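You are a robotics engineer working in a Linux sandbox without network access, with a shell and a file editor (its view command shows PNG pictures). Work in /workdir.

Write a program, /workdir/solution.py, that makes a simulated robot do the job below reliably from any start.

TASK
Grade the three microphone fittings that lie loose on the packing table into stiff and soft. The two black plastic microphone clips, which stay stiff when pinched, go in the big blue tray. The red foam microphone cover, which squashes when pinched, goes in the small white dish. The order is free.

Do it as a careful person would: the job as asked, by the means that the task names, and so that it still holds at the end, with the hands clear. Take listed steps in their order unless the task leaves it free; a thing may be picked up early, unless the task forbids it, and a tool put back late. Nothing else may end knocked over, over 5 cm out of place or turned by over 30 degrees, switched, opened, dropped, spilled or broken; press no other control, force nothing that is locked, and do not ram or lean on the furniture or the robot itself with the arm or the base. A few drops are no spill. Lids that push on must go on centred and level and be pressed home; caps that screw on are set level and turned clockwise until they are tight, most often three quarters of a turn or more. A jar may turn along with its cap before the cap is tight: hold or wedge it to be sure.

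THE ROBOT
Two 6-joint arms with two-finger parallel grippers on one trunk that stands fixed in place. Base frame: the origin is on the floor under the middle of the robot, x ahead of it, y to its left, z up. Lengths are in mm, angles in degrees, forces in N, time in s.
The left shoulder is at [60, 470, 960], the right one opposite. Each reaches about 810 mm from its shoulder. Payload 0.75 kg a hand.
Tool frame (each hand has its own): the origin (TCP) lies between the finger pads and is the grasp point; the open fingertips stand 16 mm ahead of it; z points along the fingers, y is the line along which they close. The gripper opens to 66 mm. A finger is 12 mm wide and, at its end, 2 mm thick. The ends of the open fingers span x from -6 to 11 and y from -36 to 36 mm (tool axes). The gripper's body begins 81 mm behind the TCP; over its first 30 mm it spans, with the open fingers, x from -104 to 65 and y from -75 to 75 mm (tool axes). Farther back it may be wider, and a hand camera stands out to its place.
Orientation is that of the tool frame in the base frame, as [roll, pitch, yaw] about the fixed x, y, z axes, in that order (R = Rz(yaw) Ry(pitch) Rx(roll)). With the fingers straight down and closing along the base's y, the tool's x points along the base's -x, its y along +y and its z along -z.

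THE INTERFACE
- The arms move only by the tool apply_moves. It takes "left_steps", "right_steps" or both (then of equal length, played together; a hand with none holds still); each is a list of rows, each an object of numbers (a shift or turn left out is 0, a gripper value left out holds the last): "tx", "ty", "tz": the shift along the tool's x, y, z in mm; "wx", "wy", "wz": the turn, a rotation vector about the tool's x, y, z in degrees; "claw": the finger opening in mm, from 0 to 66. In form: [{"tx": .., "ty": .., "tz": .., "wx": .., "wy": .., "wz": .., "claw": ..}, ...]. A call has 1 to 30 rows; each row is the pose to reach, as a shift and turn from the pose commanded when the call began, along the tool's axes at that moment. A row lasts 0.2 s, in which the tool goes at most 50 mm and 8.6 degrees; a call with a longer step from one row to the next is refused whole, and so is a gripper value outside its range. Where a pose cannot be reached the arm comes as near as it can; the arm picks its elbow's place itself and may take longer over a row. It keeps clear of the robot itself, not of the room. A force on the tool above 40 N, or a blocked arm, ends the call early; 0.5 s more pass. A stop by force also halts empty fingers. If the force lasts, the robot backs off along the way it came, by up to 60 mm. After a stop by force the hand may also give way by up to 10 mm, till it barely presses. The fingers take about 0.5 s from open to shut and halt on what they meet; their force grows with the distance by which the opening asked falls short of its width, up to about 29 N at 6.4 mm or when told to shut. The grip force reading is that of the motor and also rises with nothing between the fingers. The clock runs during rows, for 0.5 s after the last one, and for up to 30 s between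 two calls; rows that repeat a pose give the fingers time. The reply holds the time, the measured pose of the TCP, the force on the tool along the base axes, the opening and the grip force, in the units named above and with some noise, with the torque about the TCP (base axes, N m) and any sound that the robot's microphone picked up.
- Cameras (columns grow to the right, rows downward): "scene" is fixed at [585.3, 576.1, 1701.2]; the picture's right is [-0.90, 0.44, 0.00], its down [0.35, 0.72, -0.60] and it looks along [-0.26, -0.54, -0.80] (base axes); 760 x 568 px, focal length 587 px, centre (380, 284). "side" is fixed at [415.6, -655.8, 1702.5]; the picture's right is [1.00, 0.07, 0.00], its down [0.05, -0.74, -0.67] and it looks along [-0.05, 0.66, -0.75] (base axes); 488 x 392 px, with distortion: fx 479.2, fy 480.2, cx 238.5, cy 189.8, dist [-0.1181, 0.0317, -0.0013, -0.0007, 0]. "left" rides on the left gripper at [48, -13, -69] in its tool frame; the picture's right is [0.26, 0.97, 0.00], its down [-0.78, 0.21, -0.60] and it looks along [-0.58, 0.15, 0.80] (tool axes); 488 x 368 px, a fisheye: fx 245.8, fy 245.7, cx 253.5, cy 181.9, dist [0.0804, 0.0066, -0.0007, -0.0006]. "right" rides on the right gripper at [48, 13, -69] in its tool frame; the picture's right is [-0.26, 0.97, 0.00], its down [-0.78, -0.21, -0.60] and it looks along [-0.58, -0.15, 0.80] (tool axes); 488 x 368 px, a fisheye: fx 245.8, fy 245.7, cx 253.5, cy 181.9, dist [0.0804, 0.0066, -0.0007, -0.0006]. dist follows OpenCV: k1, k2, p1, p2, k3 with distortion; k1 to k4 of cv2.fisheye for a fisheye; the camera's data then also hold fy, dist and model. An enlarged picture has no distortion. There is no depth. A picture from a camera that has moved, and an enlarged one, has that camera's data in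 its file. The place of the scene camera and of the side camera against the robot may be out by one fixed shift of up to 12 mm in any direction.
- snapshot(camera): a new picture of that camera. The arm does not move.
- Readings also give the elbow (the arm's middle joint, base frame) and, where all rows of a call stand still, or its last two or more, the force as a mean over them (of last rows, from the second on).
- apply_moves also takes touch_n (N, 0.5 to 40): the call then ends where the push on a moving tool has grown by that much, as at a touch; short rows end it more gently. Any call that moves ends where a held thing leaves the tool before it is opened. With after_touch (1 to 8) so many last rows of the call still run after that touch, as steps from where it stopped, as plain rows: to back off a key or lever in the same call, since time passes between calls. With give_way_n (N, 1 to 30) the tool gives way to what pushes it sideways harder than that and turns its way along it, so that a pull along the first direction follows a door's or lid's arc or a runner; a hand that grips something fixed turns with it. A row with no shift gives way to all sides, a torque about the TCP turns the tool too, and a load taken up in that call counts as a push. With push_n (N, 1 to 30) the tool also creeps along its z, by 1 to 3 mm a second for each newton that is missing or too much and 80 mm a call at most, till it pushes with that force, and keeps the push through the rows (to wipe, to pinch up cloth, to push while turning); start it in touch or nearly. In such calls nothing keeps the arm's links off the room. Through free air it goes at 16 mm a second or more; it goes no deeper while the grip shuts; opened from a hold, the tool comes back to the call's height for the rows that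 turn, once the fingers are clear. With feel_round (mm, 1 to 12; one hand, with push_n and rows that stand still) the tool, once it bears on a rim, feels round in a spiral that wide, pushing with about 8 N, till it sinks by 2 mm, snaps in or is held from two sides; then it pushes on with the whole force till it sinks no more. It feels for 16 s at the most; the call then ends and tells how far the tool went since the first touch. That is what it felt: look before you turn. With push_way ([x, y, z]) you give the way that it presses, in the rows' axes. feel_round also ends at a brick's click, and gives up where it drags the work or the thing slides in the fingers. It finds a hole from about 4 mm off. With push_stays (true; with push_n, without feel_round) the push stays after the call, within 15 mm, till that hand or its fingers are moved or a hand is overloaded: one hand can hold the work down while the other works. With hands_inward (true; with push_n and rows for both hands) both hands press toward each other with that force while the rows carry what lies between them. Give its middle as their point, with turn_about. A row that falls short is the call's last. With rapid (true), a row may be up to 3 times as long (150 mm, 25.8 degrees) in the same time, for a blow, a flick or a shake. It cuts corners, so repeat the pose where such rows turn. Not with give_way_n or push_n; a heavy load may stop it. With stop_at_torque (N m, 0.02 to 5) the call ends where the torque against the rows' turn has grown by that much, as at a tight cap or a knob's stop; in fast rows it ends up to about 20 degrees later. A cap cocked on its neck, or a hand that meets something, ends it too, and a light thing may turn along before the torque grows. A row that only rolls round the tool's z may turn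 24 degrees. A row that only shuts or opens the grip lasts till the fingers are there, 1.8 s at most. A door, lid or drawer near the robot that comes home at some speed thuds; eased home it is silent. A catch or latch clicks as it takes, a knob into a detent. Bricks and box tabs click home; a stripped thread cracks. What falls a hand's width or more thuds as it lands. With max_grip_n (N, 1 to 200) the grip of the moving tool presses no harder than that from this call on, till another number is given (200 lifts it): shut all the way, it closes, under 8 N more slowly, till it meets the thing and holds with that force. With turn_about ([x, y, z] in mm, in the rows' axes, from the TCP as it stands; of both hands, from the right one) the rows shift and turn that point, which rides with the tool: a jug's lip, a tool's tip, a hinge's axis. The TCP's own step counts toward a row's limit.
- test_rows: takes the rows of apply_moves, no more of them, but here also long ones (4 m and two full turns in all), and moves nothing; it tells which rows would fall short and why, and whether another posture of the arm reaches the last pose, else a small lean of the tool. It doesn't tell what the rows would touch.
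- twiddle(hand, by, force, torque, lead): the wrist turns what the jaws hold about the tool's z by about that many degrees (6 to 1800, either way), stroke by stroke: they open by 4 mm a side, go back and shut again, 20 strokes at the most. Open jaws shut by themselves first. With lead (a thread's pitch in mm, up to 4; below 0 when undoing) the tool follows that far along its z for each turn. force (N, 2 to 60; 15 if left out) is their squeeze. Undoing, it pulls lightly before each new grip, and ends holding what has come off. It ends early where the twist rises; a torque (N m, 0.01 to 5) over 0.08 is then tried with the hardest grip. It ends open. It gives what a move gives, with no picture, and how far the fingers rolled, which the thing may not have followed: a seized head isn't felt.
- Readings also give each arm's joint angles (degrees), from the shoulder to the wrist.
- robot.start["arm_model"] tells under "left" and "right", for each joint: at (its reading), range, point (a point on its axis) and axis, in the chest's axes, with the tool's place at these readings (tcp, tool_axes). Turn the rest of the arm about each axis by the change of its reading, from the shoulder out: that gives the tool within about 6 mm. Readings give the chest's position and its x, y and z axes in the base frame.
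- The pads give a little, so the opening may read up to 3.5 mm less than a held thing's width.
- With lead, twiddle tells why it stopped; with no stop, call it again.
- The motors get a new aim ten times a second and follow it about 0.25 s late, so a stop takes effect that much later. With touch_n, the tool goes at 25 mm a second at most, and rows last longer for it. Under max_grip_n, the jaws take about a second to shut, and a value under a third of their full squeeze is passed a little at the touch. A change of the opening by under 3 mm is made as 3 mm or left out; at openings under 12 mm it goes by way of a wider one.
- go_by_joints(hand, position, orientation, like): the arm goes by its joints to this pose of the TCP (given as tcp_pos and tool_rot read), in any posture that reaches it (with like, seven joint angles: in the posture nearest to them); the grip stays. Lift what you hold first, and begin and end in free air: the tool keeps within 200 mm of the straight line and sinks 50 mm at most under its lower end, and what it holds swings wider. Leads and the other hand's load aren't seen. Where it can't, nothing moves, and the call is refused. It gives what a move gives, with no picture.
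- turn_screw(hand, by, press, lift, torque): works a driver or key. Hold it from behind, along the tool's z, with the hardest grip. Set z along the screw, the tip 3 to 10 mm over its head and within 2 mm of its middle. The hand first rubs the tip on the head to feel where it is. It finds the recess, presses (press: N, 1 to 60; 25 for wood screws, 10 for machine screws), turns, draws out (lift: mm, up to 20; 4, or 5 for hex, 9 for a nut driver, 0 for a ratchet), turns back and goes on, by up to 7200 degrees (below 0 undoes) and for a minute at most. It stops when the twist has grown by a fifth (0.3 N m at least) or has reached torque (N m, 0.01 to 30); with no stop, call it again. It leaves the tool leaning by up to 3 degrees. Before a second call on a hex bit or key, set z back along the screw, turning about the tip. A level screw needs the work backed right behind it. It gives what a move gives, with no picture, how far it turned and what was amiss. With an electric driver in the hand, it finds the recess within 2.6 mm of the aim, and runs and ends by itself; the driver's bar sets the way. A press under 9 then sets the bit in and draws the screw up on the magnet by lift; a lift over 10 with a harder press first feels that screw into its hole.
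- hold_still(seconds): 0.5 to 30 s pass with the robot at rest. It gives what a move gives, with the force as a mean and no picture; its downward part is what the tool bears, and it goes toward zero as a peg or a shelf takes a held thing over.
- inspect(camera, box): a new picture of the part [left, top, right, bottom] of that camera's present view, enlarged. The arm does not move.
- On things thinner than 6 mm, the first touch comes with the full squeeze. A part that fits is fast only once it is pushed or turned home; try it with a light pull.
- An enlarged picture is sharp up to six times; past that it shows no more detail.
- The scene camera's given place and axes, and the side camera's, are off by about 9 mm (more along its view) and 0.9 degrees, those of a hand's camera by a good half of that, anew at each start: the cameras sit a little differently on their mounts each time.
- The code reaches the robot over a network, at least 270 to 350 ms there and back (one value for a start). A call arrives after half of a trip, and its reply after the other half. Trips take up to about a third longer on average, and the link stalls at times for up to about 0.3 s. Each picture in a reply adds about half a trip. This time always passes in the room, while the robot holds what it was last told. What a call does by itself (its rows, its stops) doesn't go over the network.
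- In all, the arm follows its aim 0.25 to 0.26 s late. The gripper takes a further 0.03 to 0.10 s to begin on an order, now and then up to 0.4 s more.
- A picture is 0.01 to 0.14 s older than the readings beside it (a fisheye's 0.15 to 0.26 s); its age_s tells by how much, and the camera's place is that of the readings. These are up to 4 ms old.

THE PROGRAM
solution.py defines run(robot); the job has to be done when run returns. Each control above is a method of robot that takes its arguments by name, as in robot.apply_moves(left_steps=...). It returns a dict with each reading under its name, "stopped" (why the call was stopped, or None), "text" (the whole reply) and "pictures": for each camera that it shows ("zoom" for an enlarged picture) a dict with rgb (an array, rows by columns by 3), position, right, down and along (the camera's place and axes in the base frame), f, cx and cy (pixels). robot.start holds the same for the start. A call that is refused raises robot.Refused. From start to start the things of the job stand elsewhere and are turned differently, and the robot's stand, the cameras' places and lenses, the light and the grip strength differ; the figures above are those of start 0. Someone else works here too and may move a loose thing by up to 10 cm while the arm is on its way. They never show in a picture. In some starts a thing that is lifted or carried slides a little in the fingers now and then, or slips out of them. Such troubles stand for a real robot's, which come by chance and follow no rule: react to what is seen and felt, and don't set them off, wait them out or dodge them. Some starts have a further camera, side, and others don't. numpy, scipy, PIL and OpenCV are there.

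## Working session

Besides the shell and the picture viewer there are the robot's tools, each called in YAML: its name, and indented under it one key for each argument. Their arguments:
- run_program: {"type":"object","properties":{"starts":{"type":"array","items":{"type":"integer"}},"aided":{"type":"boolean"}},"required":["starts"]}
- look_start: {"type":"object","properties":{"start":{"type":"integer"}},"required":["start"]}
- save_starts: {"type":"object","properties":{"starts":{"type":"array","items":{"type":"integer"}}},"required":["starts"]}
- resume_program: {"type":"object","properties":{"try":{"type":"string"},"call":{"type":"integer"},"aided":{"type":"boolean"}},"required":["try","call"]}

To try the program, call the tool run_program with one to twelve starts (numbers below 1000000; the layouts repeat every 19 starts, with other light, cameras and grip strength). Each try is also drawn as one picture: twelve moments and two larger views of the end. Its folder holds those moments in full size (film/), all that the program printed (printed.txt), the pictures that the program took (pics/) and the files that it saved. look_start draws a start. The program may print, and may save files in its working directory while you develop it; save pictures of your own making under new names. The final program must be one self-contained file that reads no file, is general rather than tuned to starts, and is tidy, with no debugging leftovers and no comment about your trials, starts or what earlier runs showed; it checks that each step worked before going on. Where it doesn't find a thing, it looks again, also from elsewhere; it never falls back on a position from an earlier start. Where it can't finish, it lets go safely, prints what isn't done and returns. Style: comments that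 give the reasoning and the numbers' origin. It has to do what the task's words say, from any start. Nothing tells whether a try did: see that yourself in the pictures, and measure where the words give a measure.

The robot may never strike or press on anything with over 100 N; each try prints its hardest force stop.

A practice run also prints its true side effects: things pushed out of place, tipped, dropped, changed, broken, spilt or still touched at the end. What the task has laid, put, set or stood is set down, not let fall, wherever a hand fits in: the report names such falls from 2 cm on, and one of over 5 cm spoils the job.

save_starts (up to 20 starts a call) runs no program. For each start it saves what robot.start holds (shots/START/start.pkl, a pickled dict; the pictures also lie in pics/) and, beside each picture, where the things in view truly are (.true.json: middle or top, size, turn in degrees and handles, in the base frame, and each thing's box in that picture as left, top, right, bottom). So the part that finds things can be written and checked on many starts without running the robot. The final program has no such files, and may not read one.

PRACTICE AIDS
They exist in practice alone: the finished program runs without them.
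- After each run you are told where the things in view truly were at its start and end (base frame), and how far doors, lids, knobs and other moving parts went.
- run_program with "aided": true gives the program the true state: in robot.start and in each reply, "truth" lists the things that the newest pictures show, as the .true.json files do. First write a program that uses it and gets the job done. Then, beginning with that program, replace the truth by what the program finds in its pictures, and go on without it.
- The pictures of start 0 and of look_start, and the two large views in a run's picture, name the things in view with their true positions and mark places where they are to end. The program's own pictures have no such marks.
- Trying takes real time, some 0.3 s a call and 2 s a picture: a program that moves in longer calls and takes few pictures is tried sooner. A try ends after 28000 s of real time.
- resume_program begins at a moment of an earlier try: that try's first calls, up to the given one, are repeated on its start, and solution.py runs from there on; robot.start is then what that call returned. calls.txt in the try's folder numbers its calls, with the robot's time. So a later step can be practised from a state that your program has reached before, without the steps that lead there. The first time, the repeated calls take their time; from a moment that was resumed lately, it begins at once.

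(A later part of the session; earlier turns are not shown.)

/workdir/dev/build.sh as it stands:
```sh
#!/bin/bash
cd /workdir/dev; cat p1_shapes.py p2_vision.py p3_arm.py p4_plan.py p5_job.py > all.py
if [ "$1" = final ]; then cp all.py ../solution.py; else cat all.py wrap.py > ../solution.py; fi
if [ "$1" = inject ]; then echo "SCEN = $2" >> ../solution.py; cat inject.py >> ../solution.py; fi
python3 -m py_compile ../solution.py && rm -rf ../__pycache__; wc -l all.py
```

```bash
cd /workdir/dev; cat p5_job.py; cat wrap.py; cat brief.py
```

```text
# ---------------------------------------------------------------- the job

WANTED = ((FOAM, 1), (CLIP, 2))     # the tall cover goes first, which clears the way for the clips
PARKED = Pose(np.array([280.0, -430.0, 1130.0]), DOWNWARD)      # right hand, in front of its shoulder
ASIDE = Pose(np.array([300.0, 520.0, 1130.0]), DOWNWARD)        # left hand, out of the fixed cameras' way
TRAVEL_HEIGHT = TABLE + 130         # 70 for the cover, 17 for the fingertips, and 30 that the arm may sag
OVERVIEW, CLOSE_VIEW = 300.0, 200.0     # from the camera; the whole tray or the whole dish just fits the picture
FAR_LOOK, NEAR_LOOK = 90.0, 40.0    # back from a grasp; at the nearer the fingertips are just over the thing
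MOVED_BY = 130.0                    # someone may move a thing by 10 cm
FOAM_GRIP = 8.0                     # flattens the cover to 6..12 mm, which the gap still tells from nothing
LOOSE_GRIP = 3.0                    # bears a fitting's weight, but lets it turn between the pads
EMPTY = 2.5                         # shut on nothing, the gap reads under 1 mm
ROUNDS, SEARCHES = 24, 4            # without mishaps the job takes 5 rounds, one of them a search


class Job:
    def __init__(self, robot):
        self.robot, self.arm = robot, Arm(robot, "left")
        self.mount, self.open_hand_pictures = None, [robot.start["pictures"]["left"]]
        self.tray = self.dish = None
        self.fittings = []          # those on the table or in their homes, as last seen by the hand
        self.grasp = None           # while something is held

    # ---- what is known

    def known(self, kind):
        return [thing for thing in self.fittings if thing.kind is kind]

    def home_of(self, kind):
        return self.tray if kind is CLIP else self.dish

    def is_home(self, thing):
        """Its middle is so far inside the walls that it cannot be lying on one: by about its smallest half width."""
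        home = self.home_of(thing.kind)
        return home is not None and home.inside_by(thing.middle) > (10 if thing.kind is CLIP else 30)

    def count_home(self, kind):
        return sum(map(self.is_home, self.known(kind)))

    def loose(self):
        """The fittings that can be taken in hand now."""
        return [thing for kind, _ in WANTED if self.home_of(kind)
                for thing in self.known(kind) if not self.is_home(thing)]

    def all_found(self):
        return all(self.home_of(kind) and len(self.known(kind)) == count for kind, count in WANTED)

    def others(self, *but):
        return [thing for thing in (self.tray, self.dish, *self.fittings) if thing and thing not in but]

    # ---- looking

    def picture(self, camera):
        return self.robot.snapshot(camera=camera)["pictures"][camera]

    def hand_view(self):
        picture = self.picture("left")
        if self.mount is None:
            self.open_hand_pictures.append(picture)
            self.mount = calibrate_mount(self.open_hand_pictures)
            if self.mount is None:
                raise Mishap("the fingers were not made out in the hand's picture")
        view = HandView(picture, self.mount)
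        view.hide(finger_parts(self.arm.gap()), 3)
        if self.grasp:
            view.hide([self.grasp.load], 15)            # with room for it to have slid
        view.in_base_frame(self.arm.error)
        return view

    def look(self, expected=()):
        """Update all that the hand's camera shows well from here, and return the fittings among it.

        Things that are expected here are looked for where they were, and forgotten unless they are seen again.
        """
        view = self.hand_view()
        self.fittings = [thing for thing in self.fittings if thing not in expected]
        self.update_tray(view, self.tray in expected)
        self.update_dish(view, self.dish in expected)
        return [thing for kind, count in WANTED
                for thing in self.update_fittings(view, kind, count, [old for old in expected if old.kind is kind])]

    def update_tray(self, view, expected):
        """The hand's error changes with the arm's posture, so the tray is measured anew only from close by."""
        old = self.tray
        if old and not expected and (view.shows(old) < 0.15 or old.inside_by(view.reading.tcp) < -130):
            return
        for guess in filter(None, (old, find_tray(view, old))):
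            tray, error = measure(view, guess, self.arm.error, DOUBT_BY_TRAY)
            if tray.score > 0.75 and view.shows(tray) > (0.15 if old else 0.5):     # a misfit misses a whole side
                if old:             # what lies in it goes with it
                    shift = (tray.middle - old.middle)[:2]
                    self.fittings = [thing.moved(*shift) if old.inside_by(thing.middle) > 0 else thing
                                     for thing in self.fittings]
                self.tray, self.arm.error = tray, error
                view.in_base_frame(error)
                return
        view.in_base_frame(self.arm.error)
        if expected:
            self.tray = None

    def update_dish(self, view, expected):
        """From above the dish is measured by its mouth. From the side the foot of its wall passes for the rim, up
        to 2 cm off, so such a view is taken only if there is nothing better or it tells of a move."""
        old = self.dish
        bound_for_it = self.grasp and self.grasp.thing.kind is FOAM     # the cover then hides a side of it
        if old and not expected and not bound_for_it and view.shows(old) < 0.4:
            return
        if old and view.slant(old) < 25:
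            for shift in product((0, -25, 25), repeat=2):       # a fit draws in the outline from about 15 mm
                dish, _ = measure(view, old.moved(*shift), self.arm.error, DOUBT_BY_FITTING)
                if dish.score > 0.92 and view.shows(dish) > 0.25:       # with a side misplaced it scores less
                    self.dish = dish
                    return
        dish = find_dish(view, old, 0.15 if bound_for_it else 0)
        least_score, least_share = (0.2, 0.2) if bound_for_it else (0.35, 0.5)
        if dish and dish.score > least_score and view.shows(dish) > least_share and view.slant(dish) < 45:
            if old is None or expected or dish.apart(old) > 35 or view.slant(dish) < 15:
                self.dish = dish
        elif expected:
            self.dish = None

    def update_fittings(self, view, kind, count, expected):
        def credible(thing):        # in plain view a fitting scores over 0.62; less will do where one is expected
            return (thing.score > 0.62 and view.shows(thing) > 0.7 and view.slant(thing) < 55
                    and (within_reach(thing.middle) or self.is_home(thing))
                    or any(old.apart(thing) < 25 for old in expected))

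        before = self.known(kind)
        seen = list(filter(credible, find_fittings(view, kind, self.arm.error, expected + before)))[:count]
        for thing in seen:
            old = min(before, key=thing.apart, default=None)
            if old and (thing.apart(old) < 35 or len(self.known(kind)) == count):
                before.remove(old)
                if thing.apart(old) < 35 and norm(thing.middle - view.eye) > 1.2 * OVERVIEW:
                    continue        # from so far off it is placed no better than before
                self.fittings.remove(old)
            self.fittings.append(thing)
        nearest = min(seen, key=lambda thing: norm(thing.middle - view.eye), default=None)
        if nearest and norm(nearest.middle - view.eye) < 1.1 * CLOSE_VIEW:      # its size then tells the height
            self.arm.error = measure(view, nearest, self.arm.error, DOUBT_BY_FITTING)[1]
            view.in_base_frame(self.arm.error)
        return seen

    def look_over(self, point, expected=(), distance=OVERVIEW):
        self.travel(vantage(self.arm, point, distance), distance / 12)
        self.look(expected)

    def search(self, thorough):
        """Get hints from the fixed cameras and follow them up with the hand; if thorough, go over the whole table."""
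        self.travel(ASIDE, 20)
        views = [View(self.picture(name)) for name in ("scene", "side") if name in self.robot.start["pictures"]]
        self.fittings = []
        for self.tray in filter(None, [self.tray, *best_first(find_tray(view) for view in views)]):
            self.look_over(near_part(self.tray), [self.tray])
            if self.tray:
                break
        for self.dish in filter(None, [self.dish, *best_first(find_dish(view) for view in views)]):
            self.look_over(self.dish.middle, [self.dish])
            if self.dish:
                break
        hints = distinct([thing for view in views for kind, _ in WANTED for thing in find_fittings(view, kind)],
                         lambda a, b: a.apart(b) < 50)
        spots = [hint.middle for hint in hints if all(hint.apart(thing) > 50 for thing in self.fittings)]
        if thorough:                # each look covers about 20 cm of the table
            spots += list(box((370, 540), (420, 240, 60, -100), [TABLE]))
        for spot in spots:
            if not self.all_found() and within_reach(spot):
                self.look_over(spot)

    def check_home(self, kind):
        """Look into the tray or dish, and forget what was thought to be in it but is not seen there."""
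        home = self.home_of(kind)
        expected = [thing for thing in self.fittings if home.inside_by(thing.middle) > 0]
        self.look_over(np.mean([thing.middle for thing in expected] or [near_part(home)], axis=0), expected)

    # ---- moving

    def travel(self, goal, within):
        """Go to a pose; unless it is close by, over everything on the table."""
        here = self.arm.pose()
        if norm(goal.tcp - here.tcp) > 75 or angle_between(goal.axes, here.axes) > 20:
            self.arm.rise(max(TRAVEL_HEIGHT, min(goal.tcp[2], here.tcp[2] + 30)), BRISK, 15)
            if goal.tcp[2] < TRAVEL_HEIGHT - 15:
                self.arm.go(self.arm.in_reach(raised(goal, TRAVEL_HEIGHT)), BRISK, 15)
        self.arm.go(self.arm.in_reach(goal), BRISK, within)

    def approach(self, thing):
        """Close in on a thing, looking on the way, until it lies still right ahead of the fingers."""
        standoff = FAR_LOOK
        grasp = self.choose_grasp(thing)
        for _ in range(7):
            self.travel(backed(grasp.pose, standoff), 10)
            if standoff == NEAR_LOOK and abs(self.arm.gap() - grasp.gap) > 3:
                self.arm.open(grasp.gap)
            seen = [new for new in self.look([thing]) if new.kind is thing.kind and new in self.loose()]
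            new = min(seen, key=thing.apart, default=None)
            if new is None or new.apart(thing) > MOVED_BY:
                raise Mishap(f"the {thing.kind.name} is no longer where it was")
            thing, planned, grasp = new, grasp.pose, self.choose_grasp(new)
            change = difference(grasp.pose, planned)
            if change < 8 and standoff == NEAR_LOOK:
                return grasp
            standoff = NEAR_LOOK if change < 20 else FAR_LOOK
        raise Mishap(f"the {thing.kind.name} does not lie still")

    def choose_grasp(self, thing):
        spot = near_part(self.home_of(thing.kind))
        grasp = plan_grasp(self.arm, thing, self.others(thing), self.arm.lean_needed(Pose(spot, upright(spot))))
        if grasp is None:
            self.fittings.remove(thing)     # it may have been misjudged, so it is looked for anew
            raise Mishap(f"the fingers cannot get at the {thing.kind.name}")
        return grasp

    def pick(self, thing):
        grasp = self.approach(thing)
        self.arm.go(grasp.pose, SLOW, 5, tries=4)       # the joints stick and slip by about 5 mm
        miss = self.arm.pose().tcp - grasp.pose.tcp
        if miss[2] > 7 or norm(miss[:2]) > 7:
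            raise Mishap(f"the fingers did not get round the {thing.kind.name}")
        try:
            self.pinch(grasp)
        except Mishap:
            self.arm.open(grasp.gap)
            raise
        self.fittings.remove(grasp.thing)
        self.grasp = grasp

    def pinch(self, grasp):
        """Shut the fingers, which also grades the thing: a clip keeps its width, the cover loses over a third."""
        kind, width = grasp.thing.kind, grasp.thing.rest.width
        self.arm.shut(grip_for(kind))
        gap = self.arm.gap()
        if not (abs(gap - width) < 8 if kind is CLIP else EMPTY < gap < width * 2 / 3):
            raise Mishap(f"the pinch on the {kind.name} ended at {gap:.0f} mm")
        print(f"The {kind.name}, {width} mm wide, pinches to {gap:.0f} mm: {'stiff' if kind is CLIP else 'soft'}.")

    def check_hold(self):
        if self.arm.gap() < EMPTY:
            name, self.grasp = self.grasp.thing.kind.name, None
            raise Mishap(f"the {name} is not in the fingers")

    def choose_release(self):
        kind = self.grasp.thing.kind
        home = self.home_of(kind)
        release = plan_release(self.arm, self.grasp, home, self.others(home))
        if release and kind is CLIP and not self.count_home(CLIP):
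            # The easiest place is left for the second clip, so that the gripper need not reach over the first.
            release = plan_release(self.arm, self.grasp, home, self.others(home) + [release.thing]) or release
        if release is None:
            self.put_back()
            raise Mishap(f"the hand cannot reach into the {home.kind.name}")
        return release

    def carry(self, goal):
        """Bring the load over a pose, just high enough to clear all near its way even if it swivels in the pads."""
        way = np.linspace(self.arm.pose().tcp, goal.tcp, 30) * [1, 1, 0]
        top = max([thing.points()[:, 2].max() for thing in self.others()
                   if thing.distance(way + thing.middle * UP).min() < 70], default=TABLE)
        height = top + 10 + PAD[2] + norm((self.grasp.load - PAD)[:, ::2]).max()
        self.arm.rise(height, CARRYING, 8)
        self.check_hold()
        self.arm.go(self.arm.in_reach(raised(goal, height)), CARRYING, 12)
        self.check_hold()

    def follow_home(self):
        """See whether the load's home is still there. If it does not show, look from higher up and from beside."""
        kind = self.grasp.thing.kind
        home = self.home_of(kind)
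        self.look()
        for aside in (0, -150, 150):        # the load hides the picture's middle
            if self.home_of(kind) is home:
                with suppress(ForceStop):   # drawing back from full stretch can read as that; the next look goes on
                    self.look_over(near_part(home) + [0, aside, 0])

    def place(self):
        """Carry the load to its home, follow that if it has been moved, set the load down and look at the result."""
        release = self.choose_release()
        self.carry(release.pose)
        for _ in range(3):
            self.follow_home()
            planned, release = release, self.choose_release()
            self.carry(release.pose)
            if difference(release.pose, planned.pose) < 20:
                break
        self.set_down(release)
        self.check_home(release.thing.kind)

    def put_back(self):
        self.carry(self.grasp.pose)
        self.set_down(Release(self.grasp.pose, self.grasp.thing))

    def set_down(self, release):
        """Lower the load until it rests, let go and lift the fingers off it.

        The force reading is too rough to tell the touch, but the arm is soft (0.35 N a mm): the load is sent
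        4 mm into the floor, which presses it on gently.
        """
        tcp, axes = release.pose
        pressed = Pose(tcp - 4 * UP, axes)
        near = self.arm.go(self.arm.in_reach(Pose(tcp + 30 * UP, axes)), CARRYING, 12, tries=4)
        if near and not self.arm.go(pressed, SLOW, 8, tries=1):
            # It may have slid or swivelled and touch early. In a loose grip the floor rights it.
            self.arm.shut(LOOSE_GRIP)
            self.arm.go(pressed, SLOW, 8, tries=2)
        self.check_hold()
        if self.arm.pose().tcp[2] > tcp[2] + 15:
            raise Mishap(f"something is in the way of the {release.thing.kind.name}")
        grasp = self.grasp
        self.let_go()
        self.lift_off()
        if grasp.thing.kind is FOAM and self.cover_sticks():
            self.grasp = grasp
            raise Mishap("the foam cover sticks in the open fingers")
        self.fittings.append(release.thing)

    def cover_sticks(self):
        """The cover is as wide as the fingers open; if it tips as it springs back, it wedges between them."""
        view = HandView(self.picture("left"), self.mount)
        between = view.project(box((0, 10), (-20, 0, 20), (-8, 0)))
        return np.median(sample(redness(view.rgb), between)) > 0.3

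    def let_go(self):
        self.arm.open(self.grasp.release_gap)
        if self.arm.gap() < self.grasp.release_gap - LET_GO:
            raise Mishap("the fingers did not open")
        self.grasp = None

    def lift_off(self):
        self.arm.rise(min(self.arm.pose().tcp[2] + 60, TRAVEL_HEIGHT), CARRYING, 12)
        self.arm.open(FULL_GAP)

    # ---- the whole

    def recover(self):
        """After a mishap: feel whether the load is still there; if not, free the hand and look at the place."""
        if self.grasp:
            self.arm.shut(grip_for(self.grasp.thing.kind))
            if self.arm.gap() > EMPTY:
                return
            self.grasp = None
        spot = np.r_[self.arm.pose().tcp[:2], TABLE]
        self.lift_off()
        self.look_over(spot)

    def work(self):
        searches = mishaps = 0
        troubled = False
        for _ in range(ROUNDS):
            try:
                if troubled:
                    self.recover()
                    troubled = False
                if self.grasp:
                    self.place()
                elif self.loose():
                    self.take_next(mishaps)
                    self.place()
                elif self.all_found():
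                    self.check_home(FOAM)
                    if self.all_found() and not self.loose():
                        return
                elif searches < SEARCHES:
                    searches += 1
                    self.search(thorough=searches > 1)
                else:
                    return
            except Mishap as mishap:
                print(f"Trying again, as {mishap}.")
                mishaps, troubled = mishaps + 1, True

    def take_next(self, mishaps):
        """Pick up the next loose fitting. Every third mishap shifts the order, so that one cannot block the rest."""
        if self.loose()[0].kind is FOAM:
            # The cover will hide the small dish, so that is measured first, from nearly where the hand will be.
            self.look_over(self.dish.middle, distance=CLOSE_VIEW)
        loose = self.loose()
        if not loose:
            raise Mishap("no loose fitting is in sight")
        self.pick(loose[mishaps // 3 % len(loose)])

    def finish(self):
        """Leave nothing in the hand, take it out of the way and tell how things stand."""
        if self.grasp:
            with suppress(Mishap):
                self.put_back()
        try:
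            if self.grasp:          # not even that worked: down to the table's height or to what is under it
                here = self.arm.pose()
                self.arm.go(Pose(np.r_[here.tcp[:2], self.grasp.pose.tcp[2]], here.axes), SLOW, 8, tries=2)
                self.let_go()
            self.travel(ASIDE, 30)
        except Mishap as mishap:
            print(f"The hand is not drawn back, as {mishap}.")
        for (kind, count), home in zip(WANTED, (DISH, TRAY)):
            there = self.count_home(kind)
            print(f"{'Done' if there == count else 'Not done'}: {there} of {count} {kind.name}(s) in the {home.name}.")


def grip_for(kind):
    return FULL_SQUEEZE if kind is CLIP else FOAM_GRIP


def best_first(things):
    return sorted(filter(None, things), key=lambda thing: -thing.score)


def run(robot):
    try:
        Arm(robot, "right").go(PARKED, BRISK, 30)
    except Mishap as mishap:
        print(f"The right hand is not parked, as {mishap}.")
    job = Job(robot)
    job.work()
    job.finish()


# ======== development logging (not part of the final program)
import pickle as _pk, time as _tm, traceback as _tb
def gripper_points(gap): return np.vstack([finger_points(gap), BODY])
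def room_left(p, obs): return min([o.distance(p).min() for o in obs] + [ROOM])
_OUT = open("out.txt", "w"); _LOG = []
def _P(*a): print(*a, file=_OUT, flush=True)
def _d(t): return None if t is None else (t.kind.name, [r is t.rest for r in t.kind.rests].index(True), round(float(t.middle[0]), 1), round(float(t.middle[1]), 1), round(float(wrap(t.yaw))), round(float(t.score), 2))
_S = dict(call=0, truth=None, pic=None, view=None, n=0)
def _hook(cls, name, after=None, before=None):
    f = getattr(cls, name)
    def g(self, *a, **k):
        if before: before(self, *a, **k)
        r = f(self, *a, **k)
        if after: after(self, r, *a, **k)
        return r
    setattr(cls, name, g)
def _play(self, rows, **o):
    _S['call'] += 1
    self.reply = r = self.robot.apply_moves(**{self.side + "_steps": rows}, **o)
    if r["stopped"] or 'claw' in rows[0] or 'sound' in r['text'].lower():
        _P('   call', _S['call'], r['text'][-300:] if r['stopped'] and 'force' not in r['stopped'] else '', (rows[-1], o) if 'claw' in rows[0] else '', 'gap', self.gap(), 'F', r[self.side + '_gripper_force'], 'STOP ' + r['stopped'] if r['stopped'] else '', {k: v for k, v in r.items() if 'sound' in k})
    self.check_reply()
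Arm.play = _play
_hook(Arm, 'glide', lambda s, r, goal, step: _P('   glide', _S['call'], np.round(to_numbers(goal)).astype(int), 'D %.0f' % s.stretch(goal), 'miss', np.round(s.pose().tcp - goal.tcp, 1), '%.1fdeg' % norm(turn_vector(s.pose().axes @ goal.axes.T)), 'F %.0f' % norm(np.array(s.reply[s.side + '_wrist_force'])), 'gap', s.gap(), 'q6 %.0f' % s.reply[s.side + '_joint angles'][6], 't', s.reply['time_s']))
def _picture(self, camera):
    _S['call'] += 1
    r = self.robot.snapshot(camera=camera); _S['truth'] = r.get('truth'); _S['pic'] = r["pictures"][camera]
    return _S['pic']
Job.picture = _picture
def _hv(s, v):
    _S['view'] = v
    _LOG.append(dict(pic=_S['pic'], mount=s.mount, error=s.arm.error, gap=s.arm.gap(), load=s.grasp and s.grasp.load, known=[_d(t) for t in (s.tray, s.dish, *s.fittings)], truth=_S['truth']))
_hook(Job, 'hand_view', _hv)
_ff = find_fittings
def find_fittings(view, kind, error=None, expected=()):
    r = _ff(view, kind, error, expected)
    if r: _P('     found', [_d(t)[1:] + (round(view.shows(t), 2), round(view.slant(t))) for t in r], kind.name)
    return r
def _look(s, seen, *a):
    v = _S['view']; im = (255 * (v.rgb / 255) ** .75).astype(np.uint8)
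    im[(v.clear < .5)] += np.uint8([25, 0, 0]) * (im[(v.clear < .5)][:, :1] < 220)
    for t in filter(None, (s.tray, s.dish, *s.fittings)):
        for q in v.project(outline(t.parts(), v.eye, 3)[0]): cv2.circle(im, tuple(np.round(q).astype(int)), 0, (0, 255, 0) if t in seen else (255, 0, 255), -1)
    cv2.putText(im, str(_S['n']), (4, 360), 0, .7, (255, 255, 0), 2); cv2.imwrite('look%02d.png' % _S['n'], im[:, :, ::-1])
    _P('LOOK', _S['n'], 'call', _S['call'], 'err', np.round(s.arm.error, 1), _d(s.tray) and _d(s.tray)[2:] + (round(v.shows(s.tray), 2),), _d(s.dish) and _d(s.dish)[2:], [_d(t) for t in s.fittings]); _S['n'] += 1
    if _S['truth']: _P('     truth', [(t['name'][:4], t['centre'], t.get('yaw'), t.get('tilt')) for t in _S['truth'] if 'centre' in t and any(w in t['name'] for w in ('clip', 'foam', 'tray', 'dish'))])
_hook(Job, 'look', _look)
_hook(Job, 'choose_grasp', lambda s, g, t: _P('  grasp', np.round(to_numbers(g.pose)).astype(int), 'roll %.0f' % turn_vector(g.square.T @ g.pose.axes)[0], 'twist %.0f' % (to_numbers(g.pose)[5] - azimuth(g.pose.tcp)), 'room %.0f' % room_left(g.pose.tcp + gripper_points(g.gap) @ g.pose.axes.T, s.others(t))))
_hook(Job, 'choose_release', lambda s, r: _P('  release', np.round(to_numbers(r.pose)).astype(int), _d(r.thing), 'tilt %.0f' % np.degrees(np.arccos(min(1, (r.pose.axes @ s.grasp.square.T)[2, 2]))), 'room %.0f' % s.home_of(r.thing.kind).wall_distance(r.pose.tcp + gripper_points(s.grasp.release_gap) @ r.pose.axes.T).min()))
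for _n in ('search', 'pick', 'place', 'set_down', 'recover', 'check_home', 'put_back', 'finish'):
    _hook(Job, _n, None, lambda s, *a, _n=_n, **k: _P('==', _n, 'call', _S['call']))
_print = print
def print(*a, **k):
    _print(*a, **k)
    if 'file' not in k: _print('PRINT', *a, file=_OUT, flush=True)
_run = run
def run(robot):
    t0 = _tm.process_time()
    try: _run(robot)
    except Exception: _P(_tb.format_exc()); raise
    finally:
        _P('cpu', round(_tm.process_time() - t0)); _pk.dump(_LOG, open('looks.pkl', 'wb'))
import sys,re,ast
for line in open(f'/workdir/runs/{sys.argv[1]}/out.txt'):
    line=line.rstrip()
    if line.strip().startswith('truth'):
        t=ast.literal_eval(line.strip()[6:]); line='     T '+' '.join('%s(%d,%d,%d|%s,%s)'%(n[:2],*c,y if y is None else int(y),ti) for n,c,y,ti in sorted(t))
    elif line.strip().startswith('found'):
        if len(sys.argv)<3: continue
    else:
        line=re.sub(r'\s+',' ',line).replace('foam cover','foam').replace("'",'').replace(', ',',').replace('[ ','[')
        line=re.sub(r' q6.*','',line)
    print(line[:230])
```

```bash
cd /workdir/dev; ./build.sh final; md5sum ../solution.py; grep -n "open(\|pickle\|truth\|imwrite" ../solution.py
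```

```text
1252 all.py
d3bc7ac37041a22ac895546429ba92bc  ../solution.py
690:    def open(self, gap, force=FULL_SQUEEZE):
697:        self.open(0, force)
1032:                self.arm.open(grasp.gap)
1061:            self.arm.open(grasp.gap)
1161:        self.arm.open(self.grasp.release_gap)
1168:        self.arm.open(FULL_GAP)
```

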